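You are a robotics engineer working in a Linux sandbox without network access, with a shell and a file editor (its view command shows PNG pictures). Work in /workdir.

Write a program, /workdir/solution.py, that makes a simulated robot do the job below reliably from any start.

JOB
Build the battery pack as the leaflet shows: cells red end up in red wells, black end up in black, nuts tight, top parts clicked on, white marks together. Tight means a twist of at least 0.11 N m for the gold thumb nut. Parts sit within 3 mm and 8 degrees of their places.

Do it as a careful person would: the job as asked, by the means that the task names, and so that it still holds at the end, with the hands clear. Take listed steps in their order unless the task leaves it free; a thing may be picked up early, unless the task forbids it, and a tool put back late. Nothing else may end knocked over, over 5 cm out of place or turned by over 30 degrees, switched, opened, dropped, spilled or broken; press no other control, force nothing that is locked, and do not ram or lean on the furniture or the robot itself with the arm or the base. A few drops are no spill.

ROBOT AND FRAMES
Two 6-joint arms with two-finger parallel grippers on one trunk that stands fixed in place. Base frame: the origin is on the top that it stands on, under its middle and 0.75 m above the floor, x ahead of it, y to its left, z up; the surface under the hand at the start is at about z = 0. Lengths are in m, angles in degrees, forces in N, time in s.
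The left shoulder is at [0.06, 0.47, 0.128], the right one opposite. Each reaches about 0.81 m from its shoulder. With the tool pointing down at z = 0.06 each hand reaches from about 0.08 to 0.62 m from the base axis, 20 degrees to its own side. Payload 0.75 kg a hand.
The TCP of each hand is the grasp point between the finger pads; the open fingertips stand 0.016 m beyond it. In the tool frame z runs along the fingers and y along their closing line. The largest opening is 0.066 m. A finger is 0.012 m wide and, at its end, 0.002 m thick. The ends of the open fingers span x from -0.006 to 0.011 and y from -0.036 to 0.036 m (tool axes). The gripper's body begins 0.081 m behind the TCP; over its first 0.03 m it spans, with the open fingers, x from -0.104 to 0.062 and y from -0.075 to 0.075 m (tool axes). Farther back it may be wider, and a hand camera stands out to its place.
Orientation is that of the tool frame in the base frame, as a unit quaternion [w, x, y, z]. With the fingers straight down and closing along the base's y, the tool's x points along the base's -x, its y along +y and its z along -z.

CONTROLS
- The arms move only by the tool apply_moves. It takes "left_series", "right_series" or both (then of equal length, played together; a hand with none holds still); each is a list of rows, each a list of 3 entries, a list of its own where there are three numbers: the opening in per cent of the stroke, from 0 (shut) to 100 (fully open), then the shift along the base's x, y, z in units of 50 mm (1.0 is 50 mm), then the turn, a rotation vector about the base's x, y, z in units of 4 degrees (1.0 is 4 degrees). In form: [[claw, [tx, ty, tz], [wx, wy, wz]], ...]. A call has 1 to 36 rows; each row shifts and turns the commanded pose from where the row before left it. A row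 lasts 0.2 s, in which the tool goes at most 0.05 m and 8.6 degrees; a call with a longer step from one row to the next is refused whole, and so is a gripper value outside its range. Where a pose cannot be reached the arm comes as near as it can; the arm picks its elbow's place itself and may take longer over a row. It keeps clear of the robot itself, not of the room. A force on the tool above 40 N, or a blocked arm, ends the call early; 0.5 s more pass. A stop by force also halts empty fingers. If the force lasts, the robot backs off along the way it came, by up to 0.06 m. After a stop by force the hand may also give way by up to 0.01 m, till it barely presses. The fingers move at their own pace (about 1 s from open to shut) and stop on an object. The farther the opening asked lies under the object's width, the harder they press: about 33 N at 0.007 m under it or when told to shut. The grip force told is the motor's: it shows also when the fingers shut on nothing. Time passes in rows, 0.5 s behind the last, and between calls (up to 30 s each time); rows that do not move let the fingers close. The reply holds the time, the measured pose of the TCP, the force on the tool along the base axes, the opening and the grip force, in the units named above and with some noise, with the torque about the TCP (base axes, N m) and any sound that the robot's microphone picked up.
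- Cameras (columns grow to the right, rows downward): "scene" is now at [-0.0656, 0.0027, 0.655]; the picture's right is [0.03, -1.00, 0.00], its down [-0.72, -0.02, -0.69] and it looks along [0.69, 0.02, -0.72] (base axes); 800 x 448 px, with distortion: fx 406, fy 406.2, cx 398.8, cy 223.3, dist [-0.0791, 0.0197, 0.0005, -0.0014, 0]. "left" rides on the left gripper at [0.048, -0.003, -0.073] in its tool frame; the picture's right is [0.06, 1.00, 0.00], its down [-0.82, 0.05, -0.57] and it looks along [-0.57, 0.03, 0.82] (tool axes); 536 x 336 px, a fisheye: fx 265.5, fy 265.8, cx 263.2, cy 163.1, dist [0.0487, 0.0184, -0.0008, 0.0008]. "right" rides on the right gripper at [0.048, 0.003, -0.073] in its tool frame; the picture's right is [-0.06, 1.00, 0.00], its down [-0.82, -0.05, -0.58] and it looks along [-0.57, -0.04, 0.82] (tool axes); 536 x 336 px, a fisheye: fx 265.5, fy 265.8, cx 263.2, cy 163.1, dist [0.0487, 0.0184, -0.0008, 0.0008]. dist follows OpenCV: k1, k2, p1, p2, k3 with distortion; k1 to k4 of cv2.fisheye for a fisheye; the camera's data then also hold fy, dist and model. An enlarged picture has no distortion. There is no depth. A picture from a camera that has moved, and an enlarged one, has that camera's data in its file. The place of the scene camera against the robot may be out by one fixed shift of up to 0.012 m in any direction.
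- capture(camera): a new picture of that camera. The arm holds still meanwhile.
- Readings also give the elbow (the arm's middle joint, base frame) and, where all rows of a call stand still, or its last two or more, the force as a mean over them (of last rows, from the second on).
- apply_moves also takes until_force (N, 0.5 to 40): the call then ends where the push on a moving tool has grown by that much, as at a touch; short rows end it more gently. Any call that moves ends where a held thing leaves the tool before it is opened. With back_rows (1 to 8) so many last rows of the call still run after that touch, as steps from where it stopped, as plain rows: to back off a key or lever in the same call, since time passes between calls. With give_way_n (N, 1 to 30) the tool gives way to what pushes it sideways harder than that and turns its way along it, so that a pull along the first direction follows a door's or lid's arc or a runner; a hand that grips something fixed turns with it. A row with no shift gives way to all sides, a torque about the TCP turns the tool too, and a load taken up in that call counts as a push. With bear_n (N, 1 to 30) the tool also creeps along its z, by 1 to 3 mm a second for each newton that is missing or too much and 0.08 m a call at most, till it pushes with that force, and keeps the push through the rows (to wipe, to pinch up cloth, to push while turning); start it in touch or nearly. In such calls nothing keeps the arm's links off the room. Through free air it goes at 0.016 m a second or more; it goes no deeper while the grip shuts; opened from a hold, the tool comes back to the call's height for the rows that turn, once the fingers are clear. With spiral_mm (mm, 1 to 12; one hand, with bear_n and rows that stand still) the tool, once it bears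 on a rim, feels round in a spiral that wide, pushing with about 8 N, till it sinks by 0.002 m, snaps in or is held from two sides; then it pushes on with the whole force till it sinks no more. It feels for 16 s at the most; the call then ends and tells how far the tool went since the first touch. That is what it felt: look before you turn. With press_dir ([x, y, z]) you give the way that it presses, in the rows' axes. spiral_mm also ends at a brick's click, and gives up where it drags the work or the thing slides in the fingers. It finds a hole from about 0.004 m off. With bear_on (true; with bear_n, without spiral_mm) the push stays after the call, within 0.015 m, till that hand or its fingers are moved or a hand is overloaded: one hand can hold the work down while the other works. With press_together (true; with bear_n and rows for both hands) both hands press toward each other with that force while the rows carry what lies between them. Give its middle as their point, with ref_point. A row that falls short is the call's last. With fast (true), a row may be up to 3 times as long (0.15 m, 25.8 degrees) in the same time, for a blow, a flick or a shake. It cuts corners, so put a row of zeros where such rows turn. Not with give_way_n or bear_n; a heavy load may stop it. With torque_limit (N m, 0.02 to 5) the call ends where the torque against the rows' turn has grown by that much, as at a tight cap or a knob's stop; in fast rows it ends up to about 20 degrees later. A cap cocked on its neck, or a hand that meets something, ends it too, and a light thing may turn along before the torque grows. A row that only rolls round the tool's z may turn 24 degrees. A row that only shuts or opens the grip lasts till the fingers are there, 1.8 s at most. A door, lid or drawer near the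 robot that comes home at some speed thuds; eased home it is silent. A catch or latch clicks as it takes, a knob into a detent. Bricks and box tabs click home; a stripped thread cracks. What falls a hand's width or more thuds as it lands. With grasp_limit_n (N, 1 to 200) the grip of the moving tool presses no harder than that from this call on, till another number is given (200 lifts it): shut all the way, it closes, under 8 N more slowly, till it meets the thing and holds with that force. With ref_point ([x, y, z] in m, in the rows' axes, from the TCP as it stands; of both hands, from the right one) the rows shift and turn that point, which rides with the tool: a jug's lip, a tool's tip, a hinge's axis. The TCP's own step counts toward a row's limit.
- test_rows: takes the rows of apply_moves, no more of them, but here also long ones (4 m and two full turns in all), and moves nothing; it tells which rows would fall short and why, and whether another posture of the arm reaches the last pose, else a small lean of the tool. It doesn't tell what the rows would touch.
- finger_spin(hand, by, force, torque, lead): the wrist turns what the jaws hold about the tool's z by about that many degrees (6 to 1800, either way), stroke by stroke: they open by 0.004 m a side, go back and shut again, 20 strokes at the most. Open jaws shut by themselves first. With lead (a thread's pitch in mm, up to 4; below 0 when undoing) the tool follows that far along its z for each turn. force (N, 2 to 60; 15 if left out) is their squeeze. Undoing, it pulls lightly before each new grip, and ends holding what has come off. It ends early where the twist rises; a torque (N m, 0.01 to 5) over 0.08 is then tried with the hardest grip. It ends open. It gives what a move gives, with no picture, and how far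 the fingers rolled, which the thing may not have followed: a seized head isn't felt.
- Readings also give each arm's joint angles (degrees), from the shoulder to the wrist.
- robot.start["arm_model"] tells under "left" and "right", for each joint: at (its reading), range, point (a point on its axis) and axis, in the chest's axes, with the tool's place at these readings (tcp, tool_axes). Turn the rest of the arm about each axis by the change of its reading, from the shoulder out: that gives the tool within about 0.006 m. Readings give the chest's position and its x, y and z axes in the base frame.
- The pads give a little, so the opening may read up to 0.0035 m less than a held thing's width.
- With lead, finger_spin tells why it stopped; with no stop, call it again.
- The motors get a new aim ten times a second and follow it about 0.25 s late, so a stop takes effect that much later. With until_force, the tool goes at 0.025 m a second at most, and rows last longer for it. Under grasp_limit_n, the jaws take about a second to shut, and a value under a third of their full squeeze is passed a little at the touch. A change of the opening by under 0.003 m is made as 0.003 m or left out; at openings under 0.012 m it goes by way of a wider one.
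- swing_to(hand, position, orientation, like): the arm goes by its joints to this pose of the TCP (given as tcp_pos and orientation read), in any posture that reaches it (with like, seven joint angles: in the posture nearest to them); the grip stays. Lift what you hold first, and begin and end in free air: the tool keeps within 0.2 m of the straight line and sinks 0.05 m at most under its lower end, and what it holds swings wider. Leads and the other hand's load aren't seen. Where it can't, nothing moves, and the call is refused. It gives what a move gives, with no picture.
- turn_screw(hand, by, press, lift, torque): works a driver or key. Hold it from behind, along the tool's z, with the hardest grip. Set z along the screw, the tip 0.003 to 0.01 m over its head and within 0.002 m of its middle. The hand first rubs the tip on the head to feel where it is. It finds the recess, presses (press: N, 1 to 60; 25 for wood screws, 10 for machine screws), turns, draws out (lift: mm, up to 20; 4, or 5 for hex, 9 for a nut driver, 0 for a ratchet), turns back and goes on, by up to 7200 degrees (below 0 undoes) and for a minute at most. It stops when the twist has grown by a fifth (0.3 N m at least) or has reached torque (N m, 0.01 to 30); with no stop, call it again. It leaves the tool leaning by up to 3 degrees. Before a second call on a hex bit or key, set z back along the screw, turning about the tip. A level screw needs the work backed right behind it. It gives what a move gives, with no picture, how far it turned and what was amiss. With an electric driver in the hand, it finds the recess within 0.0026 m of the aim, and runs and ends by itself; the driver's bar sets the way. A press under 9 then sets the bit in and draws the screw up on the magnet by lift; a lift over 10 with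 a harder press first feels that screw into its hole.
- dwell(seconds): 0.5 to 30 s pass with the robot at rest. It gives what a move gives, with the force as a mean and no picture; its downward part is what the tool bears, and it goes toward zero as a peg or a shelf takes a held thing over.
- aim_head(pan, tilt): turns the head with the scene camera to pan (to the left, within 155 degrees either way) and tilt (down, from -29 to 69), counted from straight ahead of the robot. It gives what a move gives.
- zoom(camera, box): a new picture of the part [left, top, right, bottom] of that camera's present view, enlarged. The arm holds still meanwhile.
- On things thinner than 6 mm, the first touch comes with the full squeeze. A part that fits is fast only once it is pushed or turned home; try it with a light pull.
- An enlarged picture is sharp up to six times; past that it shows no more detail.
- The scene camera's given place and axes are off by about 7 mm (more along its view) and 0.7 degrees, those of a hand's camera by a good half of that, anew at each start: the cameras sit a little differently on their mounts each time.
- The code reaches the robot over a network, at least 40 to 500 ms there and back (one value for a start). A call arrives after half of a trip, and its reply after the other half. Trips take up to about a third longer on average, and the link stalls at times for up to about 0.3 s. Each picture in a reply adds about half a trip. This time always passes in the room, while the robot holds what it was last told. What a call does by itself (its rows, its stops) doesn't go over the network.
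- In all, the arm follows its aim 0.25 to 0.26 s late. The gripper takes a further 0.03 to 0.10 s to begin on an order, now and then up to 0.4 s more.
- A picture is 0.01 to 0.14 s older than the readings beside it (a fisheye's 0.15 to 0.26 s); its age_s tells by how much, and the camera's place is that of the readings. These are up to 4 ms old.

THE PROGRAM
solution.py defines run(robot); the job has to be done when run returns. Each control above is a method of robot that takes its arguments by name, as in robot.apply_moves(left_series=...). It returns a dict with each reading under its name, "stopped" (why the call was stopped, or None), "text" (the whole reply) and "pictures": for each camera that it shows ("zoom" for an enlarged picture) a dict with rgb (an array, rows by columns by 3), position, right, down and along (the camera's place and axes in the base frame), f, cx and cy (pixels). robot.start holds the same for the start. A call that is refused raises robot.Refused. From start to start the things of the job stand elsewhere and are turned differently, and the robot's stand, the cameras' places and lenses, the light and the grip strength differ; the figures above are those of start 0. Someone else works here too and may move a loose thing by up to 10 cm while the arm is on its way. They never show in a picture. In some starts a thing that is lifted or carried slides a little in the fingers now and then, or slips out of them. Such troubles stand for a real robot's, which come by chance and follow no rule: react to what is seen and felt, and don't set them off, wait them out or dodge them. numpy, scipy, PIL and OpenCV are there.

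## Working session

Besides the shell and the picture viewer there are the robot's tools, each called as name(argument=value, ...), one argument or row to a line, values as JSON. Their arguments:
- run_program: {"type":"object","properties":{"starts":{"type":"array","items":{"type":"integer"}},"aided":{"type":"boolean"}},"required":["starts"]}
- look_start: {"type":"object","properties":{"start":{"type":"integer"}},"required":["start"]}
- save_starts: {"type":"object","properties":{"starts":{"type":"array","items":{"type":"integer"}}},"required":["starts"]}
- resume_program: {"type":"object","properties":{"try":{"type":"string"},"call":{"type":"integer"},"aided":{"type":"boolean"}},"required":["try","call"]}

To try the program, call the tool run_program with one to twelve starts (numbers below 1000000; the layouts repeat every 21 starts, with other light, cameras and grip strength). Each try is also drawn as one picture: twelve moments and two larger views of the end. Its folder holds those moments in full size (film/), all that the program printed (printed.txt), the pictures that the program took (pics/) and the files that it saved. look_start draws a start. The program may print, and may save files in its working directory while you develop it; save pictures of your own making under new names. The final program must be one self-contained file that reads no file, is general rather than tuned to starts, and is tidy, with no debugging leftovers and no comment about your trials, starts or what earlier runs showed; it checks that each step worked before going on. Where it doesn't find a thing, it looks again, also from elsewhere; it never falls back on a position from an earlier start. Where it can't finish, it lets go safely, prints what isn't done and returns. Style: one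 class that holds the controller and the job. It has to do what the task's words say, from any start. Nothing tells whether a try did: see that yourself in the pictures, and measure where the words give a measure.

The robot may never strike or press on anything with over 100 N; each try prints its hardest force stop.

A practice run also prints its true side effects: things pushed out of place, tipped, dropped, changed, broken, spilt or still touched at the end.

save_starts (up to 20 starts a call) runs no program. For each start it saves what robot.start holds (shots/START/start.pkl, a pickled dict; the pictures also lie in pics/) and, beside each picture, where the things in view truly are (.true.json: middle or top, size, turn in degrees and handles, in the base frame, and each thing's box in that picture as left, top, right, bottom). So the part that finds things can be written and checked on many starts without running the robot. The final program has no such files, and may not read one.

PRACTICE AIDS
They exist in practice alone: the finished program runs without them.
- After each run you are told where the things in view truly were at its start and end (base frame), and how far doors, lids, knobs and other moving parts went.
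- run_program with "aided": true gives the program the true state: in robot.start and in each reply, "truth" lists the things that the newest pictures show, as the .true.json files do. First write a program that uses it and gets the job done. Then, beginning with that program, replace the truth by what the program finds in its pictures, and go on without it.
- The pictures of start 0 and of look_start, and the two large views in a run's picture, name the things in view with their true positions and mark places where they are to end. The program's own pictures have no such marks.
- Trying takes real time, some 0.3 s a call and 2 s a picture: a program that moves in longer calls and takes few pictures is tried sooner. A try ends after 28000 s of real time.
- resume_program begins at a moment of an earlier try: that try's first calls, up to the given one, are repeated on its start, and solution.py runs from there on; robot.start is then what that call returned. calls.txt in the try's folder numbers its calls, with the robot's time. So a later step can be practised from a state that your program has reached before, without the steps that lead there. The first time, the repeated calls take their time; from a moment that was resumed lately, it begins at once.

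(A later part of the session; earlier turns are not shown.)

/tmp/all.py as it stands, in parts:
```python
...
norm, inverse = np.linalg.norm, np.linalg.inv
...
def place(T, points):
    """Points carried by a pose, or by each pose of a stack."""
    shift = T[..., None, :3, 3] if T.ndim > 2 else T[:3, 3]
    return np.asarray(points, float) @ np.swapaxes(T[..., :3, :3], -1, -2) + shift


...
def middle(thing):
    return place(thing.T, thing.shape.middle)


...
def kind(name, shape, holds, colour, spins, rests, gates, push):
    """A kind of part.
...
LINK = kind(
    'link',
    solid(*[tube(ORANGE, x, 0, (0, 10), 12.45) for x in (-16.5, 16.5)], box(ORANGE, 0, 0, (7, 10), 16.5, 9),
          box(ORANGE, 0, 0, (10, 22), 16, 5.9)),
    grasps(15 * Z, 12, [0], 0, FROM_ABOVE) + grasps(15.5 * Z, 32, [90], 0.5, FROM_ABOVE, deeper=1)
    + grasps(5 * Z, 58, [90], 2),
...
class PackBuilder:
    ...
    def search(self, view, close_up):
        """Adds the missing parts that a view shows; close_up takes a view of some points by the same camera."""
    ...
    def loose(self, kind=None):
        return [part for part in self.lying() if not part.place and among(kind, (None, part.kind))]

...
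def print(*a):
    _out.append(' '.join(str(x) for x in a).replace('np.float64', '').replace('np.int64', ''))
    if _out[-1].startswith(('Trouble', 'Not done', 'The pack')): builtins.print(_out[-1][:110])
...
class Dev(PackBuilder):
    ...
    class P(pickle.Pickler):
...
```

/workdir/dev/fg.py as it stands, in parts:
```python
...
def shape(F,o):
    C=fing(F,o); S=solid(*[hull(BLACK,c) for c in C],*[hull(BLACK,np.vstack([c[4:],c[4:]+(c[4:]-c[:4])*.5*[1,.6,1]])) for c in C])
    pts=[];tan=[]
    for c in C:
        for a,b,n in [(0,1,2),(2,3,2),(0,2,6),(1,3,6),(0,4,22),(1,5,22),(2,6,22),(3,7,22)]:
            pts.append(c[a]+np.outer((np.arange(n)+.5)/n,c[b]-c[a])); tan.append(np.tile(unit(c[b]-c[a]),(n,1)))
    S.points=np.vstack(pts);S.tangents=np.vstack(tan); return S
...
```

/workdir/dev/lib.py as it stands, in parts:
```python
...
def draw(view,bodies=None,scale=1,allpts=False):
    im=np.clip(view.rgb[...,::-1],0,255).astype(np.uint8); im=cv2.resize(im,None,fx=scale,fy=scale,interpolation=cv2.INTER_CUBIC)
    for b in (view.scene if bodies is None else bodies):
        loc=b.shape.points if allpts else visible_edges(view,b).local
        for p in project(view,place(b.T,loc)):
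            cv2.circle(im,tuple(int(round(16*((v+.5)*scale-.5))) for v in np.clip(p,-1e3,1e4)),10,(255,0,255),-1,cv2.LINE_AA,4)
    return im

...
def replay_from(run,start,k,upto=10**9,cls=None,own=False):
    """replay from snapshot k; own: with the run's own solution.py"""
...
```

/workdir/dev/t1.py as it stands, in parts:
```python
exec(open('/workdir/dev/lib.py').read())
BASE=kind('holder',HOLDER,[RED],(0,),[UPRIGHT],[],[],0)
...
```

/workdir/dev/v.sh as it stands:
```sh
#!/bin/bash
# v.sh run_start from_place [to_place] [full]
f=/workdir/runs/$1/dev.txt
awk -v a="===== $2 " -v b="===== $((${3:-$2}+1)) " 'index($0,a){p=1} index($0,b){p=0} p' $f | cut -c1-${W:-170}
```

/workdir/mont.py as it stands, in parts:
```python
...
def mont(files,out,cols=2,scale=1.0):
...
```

View /workdir/runs/034_start137/film.png

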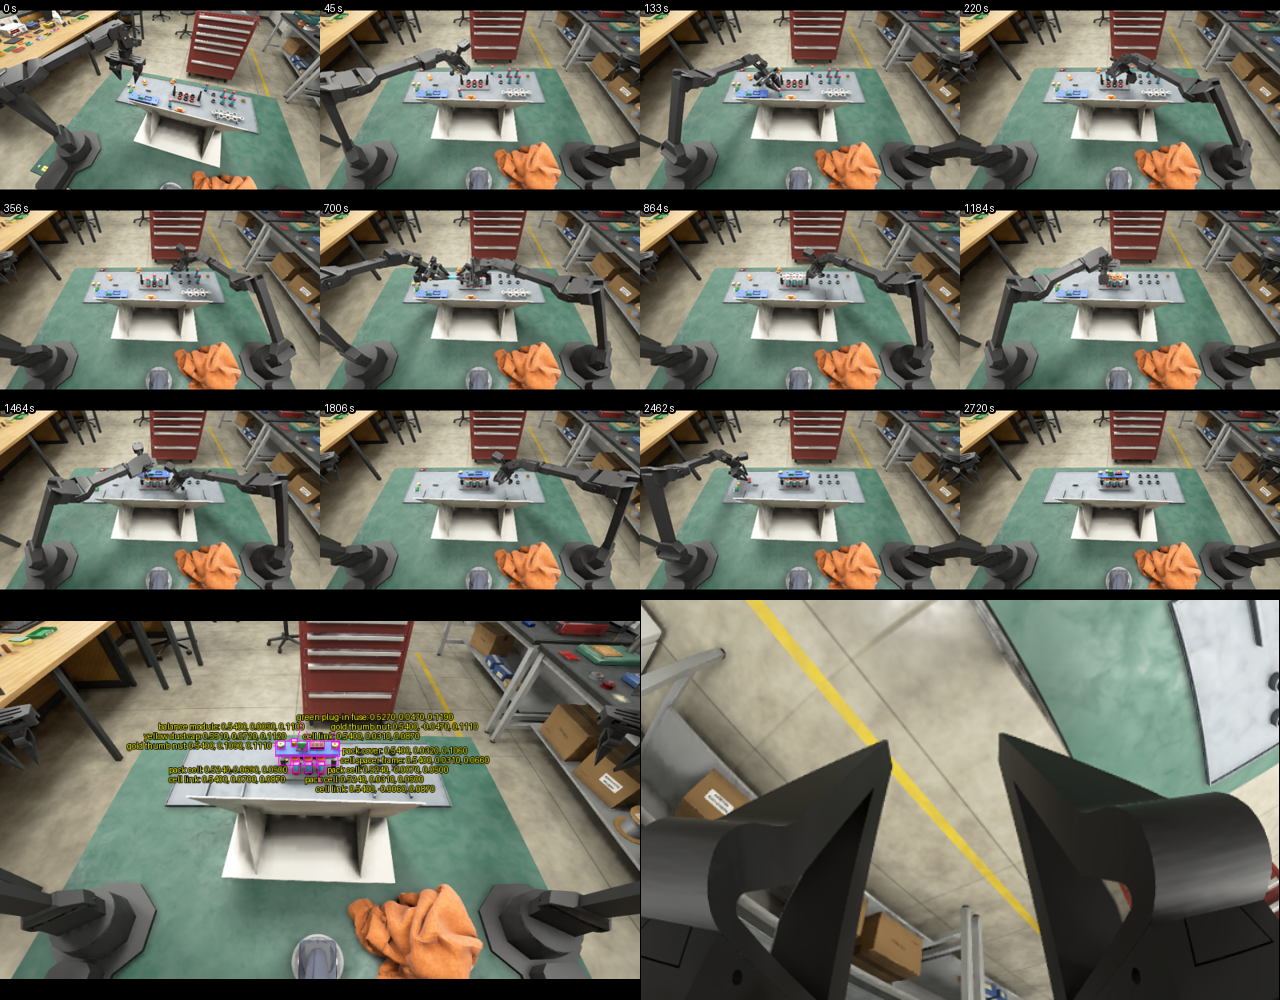

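```bash
cd /workdir; W=260 dev/v.sh 034_start137 9 | cut -c1-330 | head -40; echo; W=200 dev/v.sh 034_start140 14 | cut -c1-200 | head -70
```

```text
653 ===== 9 a link cpu 141
656  tiles H [  0.77 227.  ] cov:0.67/403 cel*:0.38/11 cel*:0.73/49 cel*:0.61/16 cel*:0.00/0 spa*:0.48/215 lin:0.53/58 lin*:0.00/4 cel*:0.46/11 nut:0.71/33 lin*:0.74/64 fus:0.00/0 mod:0.52/63 nut:0.00/0 cap:0.00/0 cel*:0.00/0
Trouble: no way was found to bring a part to its place.
661  tiles H [  0.79 284.  ] cov:0.67/452 cel*:0.81/29 cel*:0.89/51 cel*:0.50/16 cel*:0.00/0 spa*:0.61/308 lin*:0.68/75 cel*:0.50/14 nut:0.69/33 lin*:0.75/83 fus:0.69/60 mod:0.77/63 nut:0.71/33 cap:0.84/30 cel*:0.00/0
Trouble: no way was found to bring a part to its place.
665  tiles H [  0.79 284.  ] cov:0.67/452 cel*:0.78/30 cel*:0.91/52 cel*:0.53/15 cel*:0.00/0 spa*:0.61/309 lin*:0.68/72 cel*:0.56/14 nut:0.69/33 lin*:0.77/80 fus:0.69/60 mod:0.77/63 nut:0.71/33 cap:0.84/30 cel*:0.00/0
Trouble: no way was found to bring a part to its place.
669  tiles H [  0.8 284. ] cov:0.67/452 cel*:0.78/30 cel*:0.89/52 cel*:0.53/15 cel*:0.00/0 spa*:0.61/309 lin*:0.68/72 cel*:0.44/14 nut:0.71/33 lin*:0.73/80 fus:0.69/60 mod:0.77/63 nut:0.71/33 cap:0.84/30 cel*:0.00/0
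Trouble: no way was found to bring a part to its place.
673  tiles H [  0.79 284.  ] cov:0.67/452 cel*:0.78/30 cel*:0.91/52 cel*:0.53/15 cel*:0.00/0 spa*:0.61/309 lin*:0.68/72 cel*:0.50/14 nut:0.71/33 lin*:0.74/80 fus:0.69/60 mod:0.77/63 nut:0.71/33 cap:0.84/30 cel*:0.00/0
Trouble: no way was found to bring a part to its place.
677  tiles H [  0.8 282. ] cov:0.67/452 cel*:0.78/30 cel*:0.87/52 cel*:0.53/15 cel*:0.00/0 spa*:0.61/309 lin*:0.66/71 cel*:0.44/14 nut:0.71/33 lin*:0.72/80 fus:0.69/60 mod:0.77/63 nut:0.71/33 cap:0.84/30 cel*:0.00/0
Trouble: no way was found to bring a part to its place.
681  tiles H [  0.79 283.  ] cov:0.67/452 cel*:0.78/30 cel*:0.89/52 cel*:0.53/15 cel*:0.00/0 spa*:0.62/309 lin*:0.67/71 cel*:0.50/14 nut:0.69/33 lin*:0.76/80 fus:0.69/60 mod:0.77/63 nut:0.71/33 cap:0.84/30 cel*:0.00/0
Trouble: no way was found to bring a part to its place.
685  tiles H [  0.79 283.  ] cov:0.66/452 cel*:0.78/30 cel*:0.89/52 cel*:0.53/15 cel*:0.00/0 spa*:0.61/309 lin*:0.66/71 cel*:0.50/14 nut:0.71/33 lin*:0.73/80 fus:0.69/60 mod:0.77/63 nut:0.71/33 cap:0.84/30 cel*:0.00/0
Trouble: no way was found to bring a part to its place.
689  tiles H [  0.79 284.  ] cov:0.67/452 cel*:0.78/30 cel*:0.89/52 cel*:0.56/16 cel*:0.00/0 spa*:0.61/308 lin*:0.68/73 cel*:0.50/14 nut:0.71/33 lin*:0.73/80 fus:0.69/60 mod:0.77/63 nut:0.71/33 cap:0.84/30 cel*:0.00/0
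690 plan 12.0 [('left', 29, 12, [-44, 30, 90, -21, 34, -138]), ('left', 30, 12, [-47, 42, 54, 24, 64, 127])]
694   look l [ 0.15 -0.36  0.32  0.02  0.06 -0.01] link 0.66 [4.69, 0.46, -0.67, -2.05, -0.53, -17.17] H [  0.73 177.  ] [-0.04 -0.03 -0.09]
699   look l [-0.07  0.06 -0.14  0.05  0.05 -0.06] link 0.82 [-0.03, -0.06, 0.27, 0.07, -0.03, -0.17] H [  0.71 183.  ] [-0.09 -0.02 -0.01]
711   look l [-0.37  0.16 -0.29 -0.03  0.27 -0.02] link 0.53 [0.43, 0.24, -0.24, -0.8, 0.23, -0.76] H [  0.66 442.  ] [-0.01 -0.1   0.06]
718   look l [ 0.04 -0.34 -0.74  0.01 -0.02  0.  ] link 0.54 [0.05, -0.08, -0.06, 0.46, 0.08, 0.14] H [  0.67 379.  ] [ 0.13 -0.   -0.02]
718     looked [ 0.91 -1.41 10.84] [ 0.31 -0.61  0.14] F [0.4, -1.2, 2.1] open 10.8
722     feel [ 0.42 -0.73  4.5 ] [1.23 0.06 0.26] F [-14.2, 15.2, -4.2] open 10.8
725   look l [ 0.1   0.06 -0.19  0.06 -0.03 -0.01] link 0.61 [0.04, 0.01, -0.05, -0.08, -0.21, 0.01] H [  0.72 371.  ] [-0.16  0.01  0.02]
725     looked [ 0.82 -0.77  4.49] [1.24 0.24 0.19] F [-9.2, 9.2, -1.0] open 10.8
726     down [ 1.1  -0.58 -0.53] [ 0.04 -0.23  0.19] F [9.2, -10.1, -0.6] open 10.8
727     bear [-0.4   1.18  0.17 -0.27  0.    0.45] [7.38, -7.41, 5.43]
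728     bear [-0.3   1.48  0.91 -0.13 -0.11  0.37] [-0.11, 0.06, 8.68]
729     pushed [ 0.62  0.5  -0.65] [-0.22 -0.48  0.23] F [6.0, -6.7, 8.4] open 10.8
734   look l [ 0.11 -0.04  0.55  0.03  0.07  0.04] link 0.71 [-0.71, 0.02, 0.47, -0.22, 0.42, -0.44] H [  0.66 409.  ] [ 0.17  0.01 -0.03]
734   miss [ 0.66 -0.18  0.48] holder [ 2.33  0.19 -0.96]

1189 ===== 14 the fuse cpu 219
1192  tiles H [  0.76 183.  ] cov*:0.55/130 cel*:0.64/9 cel*:0.00/0 cel*:0.64/12 cel*:0.00/0 spa*:0.29/179 lin*:0.03/32 lin*:0.17/16 fus:0.81/91 mod*:0.43/5 cel*:0.42/10 cel*:0.00/0 nut*:0.00/3 lin*:0
1192 plan 11.5 [('left', 28, 28, [-31, 33, 86, 33, 57, 89]), ('left', 60, 28, [-66, 28, 87, 69, 59, -104])]
1197   look l [-0.19 -1.1  -1.12  0.04 -0.18 -0.01] fuse 0.7 [-0.6, -0.45, 0.52, -0.55, 1.51, 0.33] H [ 0.85 24.  ] [ 0.09 -0.04  0.21]
1202   look l [-0.26  0.53  0.58 -0.14  0.03 -0.14] fuse 0.73 [-0.1, 0.33, 0.42, 0.23, -0.63, -0.1] H [ 0.88 24.  ] [0.02 0.01 0.08]
1215   look l [ 0.06 -0.67  0.39  0.05  0.11 -0.13] fuse 0.71 [-0.12, 0.43, 0.48, 3.52, -1.3, 1.25] H [  0.79 148.  ] [-0.15 -0.1  -0.11]
1221   look l [-0.36 -0.12 -0.   -0.06 -0.12 -0.05] fuse 0.77 [0.07, 0.02, 0.09, 0.43, -0.06, 0.56] H [  0.68 246.  ] [-0.06  0.06 -0.16]
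1221     looked [ 0.1   0.31 17.07] [ 0.3  -0.04 -0.22] F [-3.5, 9.9, 0.8] open 28.7
1224     feel [ 0.02 -0.19  8.71] [0.26 0.15 0.58] F [-4.3, 11.2, 0.4] open 28.7
1225     feel [ 0.16 -0.11  8.71] [0.36 0.09 0.64] F [-3.8, 10.6, -0.1] open 28.7
1226     feel [ 0.16 -0.11  8.71] [0.36 0.09 0.64] F [-2.6, 8.5, 0.5] open 28.7
1227     feel [ 0.26 -0.21  8.62] [0.36 0.09 0.64] F [-3.1, 8.5, 1.0] open 28.7
1228     feel [ 0.18 -0.11  8.41] [0.72 0.1  0.7 ] F [-3.3, 10.4, 0.1] open 28.7
1229     feel [ 0.18 -0.09  8.3 ] [0.51 0.1  0.85] F [0.8, 1.2, 1.2] open 28.7
1230     feel [ 0.11 -0.1   8.21] [ 0.62 -0.15  0.91] F [-3.3, 11.1, 0.7] open 28.7
1231     feel [ 0.12 -0.2   8.21] [ 0.62 -0.15  0.91] F [-2.6, 6.3, 1.2] open 28.7
1232     feel [ 0.17 -0.19  8.32] [ 0.63 -0.24  0.9 ] F [-0.5, 1.0, 2.2] open 28.7
1235   look l [-0.06  0.05  0.12  0.01  0.   -0.04] fuse 0.58 [0.25, -0.03, 0.05, 0.44, 0.24, 0.12] H [  0.63 242.  ] [ 0.05  0.01 -0.03]
1235     looked [ 0.07 -0.03  8.21] [ 0.58 -0.02  0.48] F [-0.9, 2.5, 2.1] open 28.7
1237     bear [-0.26 -0.06 -0.49  0.13 -0.36 -0.3 ] [3.59, -8.25, 6.66]
1238     bear [-0.28 -1.15  0.7  -0.12 -0.36 -0.3 ] [3.48, -10.34, 9.19]
1239     bear [ 0.65  1.17  0.73  0.87 -0.48 -0.49] [-4.5, 10.7, 11.33]
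1240     bear [-0.81  1.28  0.71  0.51  0.    0.02] [2.13, -8.2, 9.03]
1241     bear [-0.06  0.48  0.95  0.5  -0.24 -0.47] [-6.27, 12.84, 21.48]
1242     bear [ 0.13 -0.74  1.05  0.22 -0.01 -0.48] [2.45, -6.51, 18.15]
1243     bear [ 0.81  1.29  0.98  1.1  -0.22 -1.14] [-6.16, 13.71, 20.28]
1244     bear [-0.45  1.41  0.71  0.21  0.15 -0.4 ] [-0.55, -4.36, 19.12]
1245     bear [ 0.33  0.61  1.02  0.5  -0.18 -0.72] [-5.87, 13.76, 28.04]
1246 STOPPED stopped in row 6 (left hand): the force on the tool passed its limit at 40 N (the readings are from after the stop); the commanded pose is now the measured one
1246     bear [0. 0. 0. 0. 0. 0.] [-6.39, 7.19, 38.62]
1247 STOPPED stopped in row 4 (left hand): the force on the tool passed its limit at 47 N (the readings are from after the stop); the commanded pose is now the measured one
1247     bear [0. 0. 0. 0. 0. 0.] [-7.94, 2.4, 38.42]
1248     pushed [0.5  0.34 4.24] [ 0.22 -0.49 -0.62] F [-8.4, 14.1, 8.6] open 28.4
1251   look l [-0.04 -0.1   0.03  0.   -0.01 -0.03] fuse 0.63 [-0.21, -0.57, -0.42, 1.08, 1.04, -0.4] H [  0.63 226.  ] [ 0.1  -0.33  0.09]
1251     looked [ 0.27 -0.08  4.65] [-0.76  0.49 -1.52] F [-7.6, 12.9, 8.6] open 28.4
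Trouble: the holder has moved.
1262  tiles H [ 0.08 59.  ] cov*:0.05/19 cel*:0.00/10 cel*:0.00/0 cel*:0.00/0 cel*:0.00/0 spa*:0.11/26 lin*:0.00/0 lin*:0.00/7 fus:0.00/0 mod*:0.00/0 cel*:0.00/0 cel*:0.00/0 nut*:0.11/7 lin*:0.00/0 nu
1267   look l [-0.47 -0.15 -1.45 -0.03  0.08 -0.15] fuse 0.4 [-0.15, 0.0, -0.54, -4.49, 2.97, -1.04] H [ 0.66 51.  ] [-0.41  0.15  0.16]
1274   look l [-0.03  0.34  0.03  0.01 -0.    0.05] fuse 0.16 [-8.73, -34.13, -5.89, -6.38, 1.77, -0.5] H [  0.71 144.  ] [-0.11  0.04  0.22]
1278  tiles H [  0.74 200.  ] cov*:0.73/226 cel*:0.64/9 cel*:0.00/0 cel*:0.69/11 cel*:0.00/0 spa*:0.32/171 lin*:0.20/23 lin*:0.21/26 mod*:0.71/87 cel*:0.58/10 cel*:0.00/0 nut*:0.65/32 lin*:0.04/22 nut
1279 plan 15.6 [('left', 34, 28, [-26, 28, 98, 36, 67, -120]), ('left', 55, 28, [-66, 28, 86, 62, 61, 80])]
1283   look l [-0.16 -0.42 -0.35 -0.03  0.08 -0.02] fuse 0.74 [-0.89, -0.51, 0.74, -0.03, 0.31, -0.14] H [0. 0.] [0. 0. 0.]
1287   look l [-0.09 -0.11  0.2  -0.02  0.01 -0.  ] fuse 0.77 [0.02, 0.05, -0.02, 0.06, -0.11, -0.01] H [0. 0.] [0. 0. 0.]
1295   look l [ 0.44 -0.01  0.76 -0.08 -0.22  0.02] fuse 0.53 [-0.6, 0.0, -0.48, 1.92, -0.36, -1.1] H [  0.6 289. ] [-0.15 -0.09 -0.  ]
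1300   look l [-0.32  0.06  0.18  0.07 -0.03 -0.1 ] fuse 0.42 [-0.26, -0.06, -0.34, -1.09, -1.4, 1.19] H [  0.69 309.  ] [-0.25  0.08 -0.03]
1300     looked [-0.61 -0.03 15.54] [ 0.22  1.65 -1.62] F [0.6, -1.8, 4.2] open 28.7
1304     feel [0.41 0.32 8.32] [-0.85  1.19 -0.76] F [-0.1, -1.2, 4.6] open 28.7
1305     feel [0.3  0.22 7.2 ] [-0.85  1.2  -0.75] F [-0.9, 1.9, 4.2] open 28.7
1308   look l [ 0.14 -0.06  0.15 -0.08  0.04  0.02] fuse 0.42 [-0.18, -0.04, -0.23, -0.22, -0.51, -0.01] H [  0.68 318.  ] [-0.05 -0.04  0.01]
1308     looked [0.17 0.28 7.32] [-0.95  1.83 -1.01] F [-1.4, 2.8, 4.5] open 28.7
1310     bear [-0.46  0.07  0.04  0.04 -0.01  0.01] [-5.51, 9.86, 12.22]
1311     bear [-0.39 -1.12  0.52 -0.16  0.08 -0.1 ] [1.66, -7.42, 9.01]
1312     bear [ 0.61  1.15  0.51  0.34 -0.25 -0.32] [-4.83, 10.14, 11.79]
1313     bear [-0.96  1.06  0.93 -0.25  0.24  0.34] [-1.58, -4.15, 10.23]
1314 SOUND ['heard: snap']
1314     bear [-0.01  0.12 -3.    0.26  0.11 -0.12] [-4.16, 9.06, 19.66]
1315     pushed [-0.04  0.06  0.2 ] [ 0.22  0.02 -0.27] F [-2.3, 3.5, 11.5] open 28.7
1320   look l [ 0.26  0.1   0.48 -0.05  0.05  0.01] fuse 0.32 [0.32, -0.19, -0.1, 0.52, 0.03, -0.35] H [  0.67 394.  ] [ 0.43 -0.28  0.08]
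1320   miss [ 0.04 -0.1   0.66] holder [-11.88   3.55   3.12]
```

```bash
cd /workdir; cat > dev/fz.py <<'E'
import glob,re,sys
k=sys.argv[1]; runs=sys.argv[2:]
for r in runs:
  for f in sorted(glob.glob(f'/workdir/runs/{int(r):03d}_*/dev.txt')):
    t=open(f).read()
    m=re.search(rf'===== {k} .*?(?=\n\d+ ===== |\Z)',t,re.S)
    if not m: continue
    L=m[0].split('\n'); last=None; nb=0; snap=False; plan=''; nf=0; stops=0
    for l in L:
        if ' plan ' in l: plan=re.findall(r"\('(\w)\w+', (\d+), (\d+)",l)[-1]
        if ' feel ' in l: nf+=1
        if ' looked ' in l: last=re.search(r'looked (\[.*?\] \[.*?\])',l)[1]; nb=0; snap=False; stops=0
        if ' bear ' in l: nb+=1
        if 'STOPPED' in l: stops+=1
        if 'SOUND' in l and ('snap' in l or 'click' in l): snap=True
        if ' pushed ' in l:
            print(f.split('/')[-2][:3],f.split('start')[1].split('/')[0].rjust(3),' '.join(plan),'feel',nf,last.ljust(42),'bears',nb,'SNAP' if snap else 'stuck'+'!'*stops,re.search(r'pushed (\[.*?\] \[.*?\])',l)[1]); nf=0; nb=0
E
python3 dev/fz.py 14 34 33 31 30 29 28 27 | cut -c1-170
```

```text
034 128 l 65 28 feel 1 [-1.19  0.12  7.93] [ 0.03  2.14 -0.1 ]    bears 2 SNAP [-0.09 -0.17  0.18] [ 0.13 -0.08 -0.15]
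034 129 l 65 28 feel 9 [ 0.94 -0.05  7.69] [-0.94  0.58  0.3 ]    bears 5 SNAP [ 0.41 -0.5  -0.14] [ 0.08  0.02 -0.85]
034 133 l 50 28 feel 9 [ 0.77 -0.02  8.31] [-1.08 -0.16 -1.45]    bears 6 SNAP [-1.74  0.51 -0.21] [-0.1   0.01  0.37]
034 135 l 60 28 feel 5 [0.19 0.08 7.31] [0.16 0.74 0.98]          bears 5 SNAP [-0.77 -0.42 -0.22] [-0.08  0.31 -0.1 ]
034 137 l 55 28 feel 5 [0.16 0.03 7.75] [ 0.51  0.   -0.75]       bears 6 SNAP [-0.93  0.18 -0.93] [0.26 0.16 0.37]
034 138 l 60 28 feel 3 [ 0.37 -0.07  7.36] [ 1.06 -0.1   0.34]    bears 6 SNAP [ 0.42 -0.42 -0.32] [-0.1  -0.16 -0.21]
034 140 l 60 28 feel 9 [ 0.07 -0.03  8.21] [ 0.58 -0.02  0.48]    bears 11 stuck!! [0.5  0.34 4.24] [ 0.22 -0.49 -0.62]
034 140 l 55 28 feel 2 [0.17 0.28 7.32] [-0.95  1.83 -1.01]       bears 5 SNAP [-0.04  0.06  0.2 ] [ 0.22  0.02 -0.27]
034 142 l 55 28 feel 2 [ 0.31 -0.02  7.41] [0.07 0.47 0.03]       bears 6 SNAP [-2.14 -0.08 -0.26] [ 0.18 -0.12 -0.32]
034 143 l 60 28 feel 5 [0.81 0.07 7.38] [ 1.02 -2.42  0.3 ]       bears 5 SNAP [ 0.84  0.22 -0.42] [-0.17  0.24 -0.33]
034 144 l 35 28 feel 9 [-0.72  0.48  7.98] [-2.16  0.96 -1.13]    bears 6 SNAP [-1.33  0.25  0.35] [ 0.28 -0.25 -0.39]
034 145 l 65 28 feel 4 [0.82 0.13 7.13] [-0.74  0.97 -0.41]       bears 5 SNAP [ 0.38 -0.67 -0.59] [-0.34  0.14 -0.14]
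034 146 l 65 28 feel 2 [-0.31  0.23  7.52] [-0.08  0.24 -0.48]    bears 2 SNAP [-0.06  0.03 -0.18] [ 0.48 -0.16 -0.11]
033 123 l 65 28 feel 9 [0.73 0.22 7.62] [-0.92  0.75 -1.39]       bears 11 stuck! [-0.74 -0.93  4.08] [-0.27 -0.68 -0.25]
033 123 l 65 28 feel 2 [-1.15  0.32  6.78] [ 0.73  2.44 -0.76]    bears 11 stuck!! [ 0.06 -0.7   4.49] [-0.62 -0.6  -0.26]
033 123 l 65 28 feel 3 [-0.02  0.04  7.13] [0.11 1.6  0.28]       bears 5 SNAP [-0.44 -0.57 -0.2 ] [ 0.01 -0.12 -0.28]
031 105 l 65 28 feel 1 [-0.11  0.17  7.76] [0.66 0.17 0.44]       bears 3 SNAP [ 0.59 -0.    0.83] [-0.12  0.39 -0.04]
031 106 l 45 8 feel 4 [ 0.44 -0.16  7.52] [-1.28  1.37  0.05]    bears 4 SNAP [ 0.04 -0.12 -0.08] [-0.21 -0.21 -0.48]
031 109 l 65 28 feel 9 [0.55 0.2  8.46] [ 0.54 -1.81  0.54]       bears 5 SNAP [ 0.54  0.43 -0.03] [ 0.75 -0.42 -0.68]
031 110 l 50 28 feel 3 [-0.59 -1.07  7.42] [ 0.37  0.15 -0.35]    bears 8 SNAP [ 1.07  0.24 -0.26] [ 0.77 -0.48  0.12]
031 111 l 65 28 feel 2 [-0.18  0.05  7.42] [-0.28  0.52 -0.92]    bears 3 SNAP [-0.13 -0.35 -0.1 ] [-0.1  -0.36 -0.22]
031 113 l 60 28 feel 6 [0.53 0.02 7.75] [ 0.95 -0.15  0.77]       bears 8 SNAP [-0.63  0.02 -0.63] [ 0.29 -0.06  0.34]
031 115 l 60 28 feel 8 [0.06 0.21 6.41] [ 1.75 -3.48  0.01]       bears 2 SNAP [ 0.66 -0.16 -0.77] [ 0.77 -0.13 -0.33]
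031 118 l 60 28 feel 4 [-2.1  -0.07  7.61] [-0.25  0.56  0.04]    bears 2 SNAP [-0.69 -0.26  1.07] [ 0.32 -0.03 -0.11]
031 120 l 65 28 feel 2 [-0.22  0.02  7.33] [ 0.62 -0.44  0.64]    bears 5 SNAP [ 0.86 -0.66 -1.22] [-0.3  -0.13 -0.27]
031 121 l 60 28 feel 9 [1.09 0.1  8.47] [-2.22  0.6  -1.85]       bears 11 stuck!! [ 0.73 -1.05  4.46] [-0.47 -0.54 -0.39]
031 121 l 60 28 feel 2 [ 0.95 -0.04  7.79] [0.92 1.49 0.1 ]       bears 9 SNAP [ 0.22 -0.27  0.14] [-0.42 -0.07 -0.21]
031 123 l 65 28 feel 1 [0.87 0.16 8.03] [-0.6   0.02  0.37]       bears 10 SNAP [-3.03 -0.88 -4.28] [-0.47  0.08 -0.48]
029  30 l 65 28 feel 1 [-0.99 -0.08  7.16] [0.67 0.57 1.65]       bears 7 SNAP [-0.84  0.07 -0.58] [-0.86  0.18  0.04]
029  36 l 65 28 feel 9 [-0.78 -0.16  7.71] [ 0.28 -0.78  0.01]    bears 5 SNAP [ 1.65 -0.22 -0.35] [-0.46 -0.08 -0.08]
029  37 l 55 28 feel 1 [ 0.86 -2.26  7.7 ] [ 0.01 -1.01 -0.11]    bears 5 SNAP [ 1.05 -0.76 -0.03] [-0.04 -0.09 -0.06]
029  38 l 60 28 feel 2 [-0.92 -0.1   7.23] [ 0.39 -7.14 -4.05]    bears 8 SNAP [-0.09 -0.15  0.38] [ 0.14 -0.54 -0.55]
029  39 l 65 28 feel 9 [ 0.05 -0.01  7.89] [1.66 1.41 2.26]       bears 5 SNAP [-0.68 -0.39  0.39] [ 0.64 -0.06 -1.02]
029  40 l 60 28 feel 3 [ 0.91 -0.1   7.44] [-0.52 -0.57 -0.04]    bears 5 SNAP [ 0.12 -0.16 -0.58] [ 0.09 -0.13 -0.53]
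029  42 l 65 28 feel 5 [0.41 0.2  7.47] [ 0.53 -0.92  0.94]       bears 5 SNAP [ 1.    0.32 -0.08] [ 0.02 -0.23 -0.44]
029  43 l 45 8 feel 6 [0.23 0.07 7.57] [-0.52  1.41 -0.92]       bears 4 SNAP [0.42 0.2  0.95] [-0.03 -0.06 -0.33]
029  47 l 50 28 feel 5 [0.57 0.06 7.61] [0.37 0.34 0.32]          bears 7 SNAP [-2.41 -0.44 -1.08] [-0.49  0.2   0.32]
029  49 l 51 28 feel 1 [-0.37  0.39  7.93] [1.01 0.67 0.78]       bears 5 SNAP [-0.47  0.83 -1.17] [ 1.06 -0.26 -0.42]
029  53 l 50 28 feel 4 [1.11 0.26 7.39] [ 1.63 -1.41  0.36]       bears 5 SNAP [-1.    0.91 -0.32] [0.24 0.05 0.  ]
029  56 l 65 28 feel 7 [0.64 0.   7.45] [-0.6  -0.59  0.17]       bears 2 SNAP [0.66 0.15 0.39] [-0.32 -0.08  0.06]
027  33 l 60 28 feel 4 [0.13 0.33 7.59] [2.07 0.37 2.24]          bears 3 stuck [-0.17  0.39  5.4 ] [-0.49 -0.14 -0.43]
```

```bash
cd /workdir; cat dev/pic.py; python3 dev/pic.py 34 140 1234 1235 1250 1251 1256 1257; sed -n 1246,1270p runs/034_start140/calls.txt | cut -c1-160
```

```text
# pic.py run start call... : raw pictures of those calls
import sys,glob,pickle,cv2,numpy as np
sys.path.append('/workdir'); from mont import mont
run,st=map(int,sys.argv[1:3]); d=f'/workdir/runs/{run:03d}_start{st}'; L=pickle.load(open(d+'/log.pkl','rb'))
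files=sorted((f for f in glob.glob(d+'/pics/*.png') if not f.split('/')[-1].startswith('000_')),key=lambda f:int(f.split('/')[-1].split('_')[0]))
k=len(files)-sum(len(e['pictures']) for e in L); F={}
for n,e in enumerate(L,1):
    for c in e['pictures']: F[n]=files[k]; k+=1
ims=[cv2.imread(F[int(n)]) for n in sys.argv[3:]]
ims=[cv2.copyMakeBorder(i,0,max(0,450-i.shape[0]),0,max(0,640-i.shape[1]),0)[:450,:640] if i.shape[1]<=640 else cv2.copyMakeBorder(j:=cv2.resize(i,None,fx=640/i.shape[1],fy=640/i.shape[1],interpolation=cv2.INTER_AREA),0,max(0,450-j.shape[0]),0,0,0)[:450] for i in ims]
mont(ims,'/workdir/v/a.png',2)
1246 1909.6 s apply_moves
1247 1910.9 s apply_moves
1248 1912.7 s apply_moves
1249 1913.8 s dwell
1250 1913.9 s zoom
1251 1914.0 s zoom
1252 1916.1 s apply_moves
1253 1917.1 s apply_moves
1254 1918.2 s apply_moves
1255 1919.2 s apply_moves
1256 1920.2 s dwell
1257 1920.3 s zoom
1258 1920.5 s zoom
1259 1923.0 s apply_moves
1260 1923.1 s zoom
1261 1923.2 s zoom
1262 1923.5 s zoom
1263 1938.3 s apply_moves
1264 1941.1 s apply_moves
1265 1942.2 s dwell
1266 1942.3 s zoom
1267 1942.5 s zoom
1268 1945.3 s apply_moves
1269 1946.8 s apply_moves
1270 1949.0 s apply_movesTraceback (most recent call last):
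  File "/workdir/dev/pic.py", line 9, in <module>
    ims=[cv2.imread(F[int(n)]) for n in sys.argv[3:]]
                    ~^^^^^^^^
KeyError: 1256
```

```bash
cd /workdir; python3 dev/pic.py 34 140 1235 1251 1250 1257 1258 1260
```

```text
(1350, 1280, 3)
```

View /workdir/v/a.png

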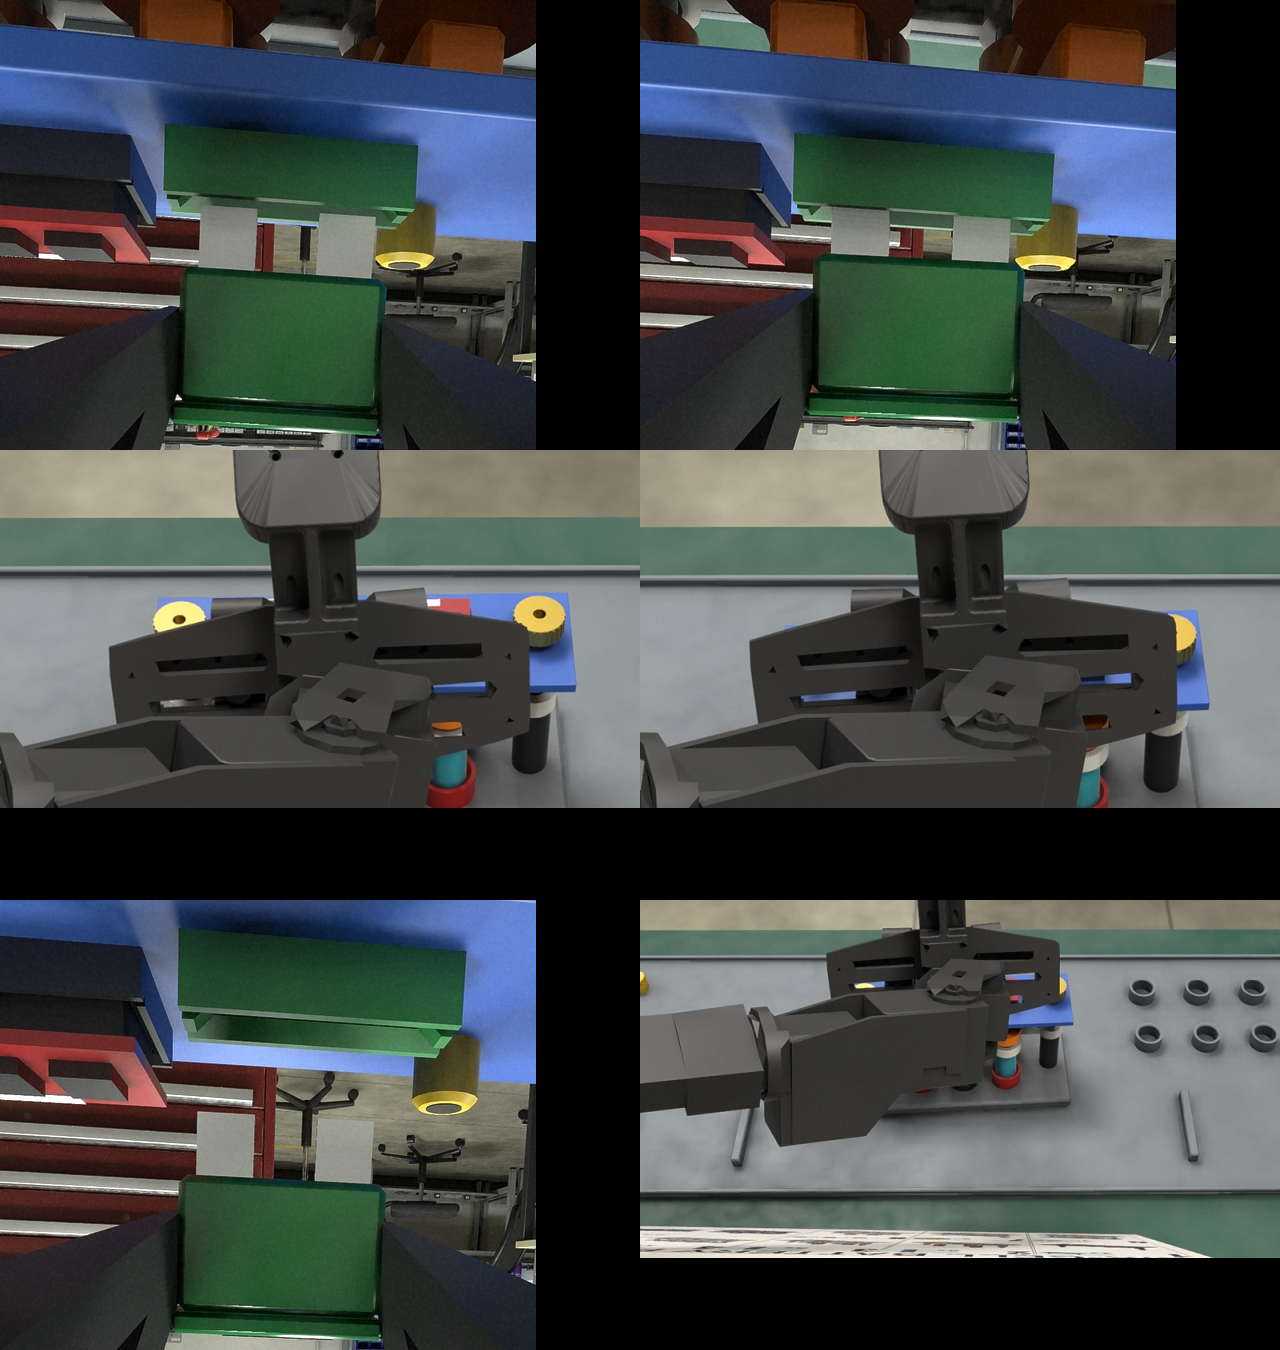

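```bash
cd /workdir; export OMP_NUM_THREADS=1 OPENBLAS_NUM_THREADS=1; cat > /tmp/t8.py <<'E'
exec(open('/workdir/dev/lib.py').read())
import builtins,os; P=builtins.print
ims=[]
class D(Dev):
    def plan(s,parts,seat):
        for p in parts:
            pts=place(p.T,p.shape.points)
            P(s.n,p.kind.name,round(p.score,2),middle(p),'tray',place(inverse(s.tray.T),middle(p)),'z',p.T[:3,2],'x',p.T[:3,0],'low',pts[:,2].min())
            if len(ims)<2 or s.n>688: ims.append(draw(s.lastview,[p],1))
        return super().plan(parts,seat)
    def view(s,*a):
        s.lastview=super().view(*a); return s.lastview
b=replay_from(34,137,9,700,D)
p=b.loose(LINK)[0]; P(middle(p),p.T[:3,2],p.T[:3,0])
P([i.shape for i in ims])
mont([cv2.resize(i,(640,450)) for i in ims],'/workdir/v/a.png',2)
E
python3 /tmp/t8.py
```

```text
656 link 0.44 [431.85  48.55  15.4 ] tray [-110.03   19.15   10.4 ] z [ 0.05 -0.01 -1.  ] x [-0.03  1.   -0.01] low 4.013953061003232
Trouble: no way was found to bring a part to its place.
662 link 0.4 [431.78  48.55  15.37] tray [-110.09   19.16   10.37] z [ 0.05 -0.01 -1.  ] x [-0.03  1.   -0.01] low 3.990025857543067
Trouble: no way was found to bring a part to its place.
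666 link 0.42 [431.78  48.53  15.41] tray [-110.1    19.13   10.41] z [ 0.05 -0.01 -1.  ] x [-0.03  1.   -0.01] low 4.008934367372721
Trouble: no way was found to bring a part to its place.
670 link 0.39 [431.79  48.54  15.4 ] tray [-110.08   19.15   10.4 ] z [ 0.05 -0.01 -1.  ] x [-0.03  1.   -0.01] low 4.002027549986341
Trouble: no way was found to bring a part to its place.
674 link 0.39 [431.85  48.58  15.47] tray [-110.03   19.18   10.47] z [ 0.06 -0.   -1.  ] x [-0.04  1.   -0.  ] low 4.0961801938062194
Trouble: no way was found to bring a part to its place.
678 link 0.39 [431.79  48.52  15.43] tray [-110.08   19.13   10.43] z [ 0.05 -0.01 -1.  ] x [-0.03  1.   -0.01] low 4.0033608820300515
Trouble: no way was found to bring a part to its place.
682 link 0.41 [431.8   48.52  15.4 ] tray [-110.07   19.12   10.4 ] z [ 0.05 -0.01 -1.  ] x [-0.03  1.   -0.01] low 3.98050442480665
Trouble: no way was found to bring a part to its place.
686 link 0.39 [431.82  48.53  15.43] tray [-110.05   19.13   10.43] z [ 0.05 -0.01 -1.  ] x [-0.03  1.   -0.01] low 4.009597970936575
Trouble: no way was found to bring a part to its place.
690 link 0.36 [435.23  48.59  16.12] tray [-106.65   19.21   11.12] z [-0.01 -0.02  1.  ] x [-0.33  0.94  0.01] low 4.697036397470599
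[439.8   49.43  15.71] [0. 0. 1.] [-0.04  1.   -0.  ]
[(448, 800, 3), (448, 800, 3), (448, 800, 3)]
(900, 1280, 3)
```

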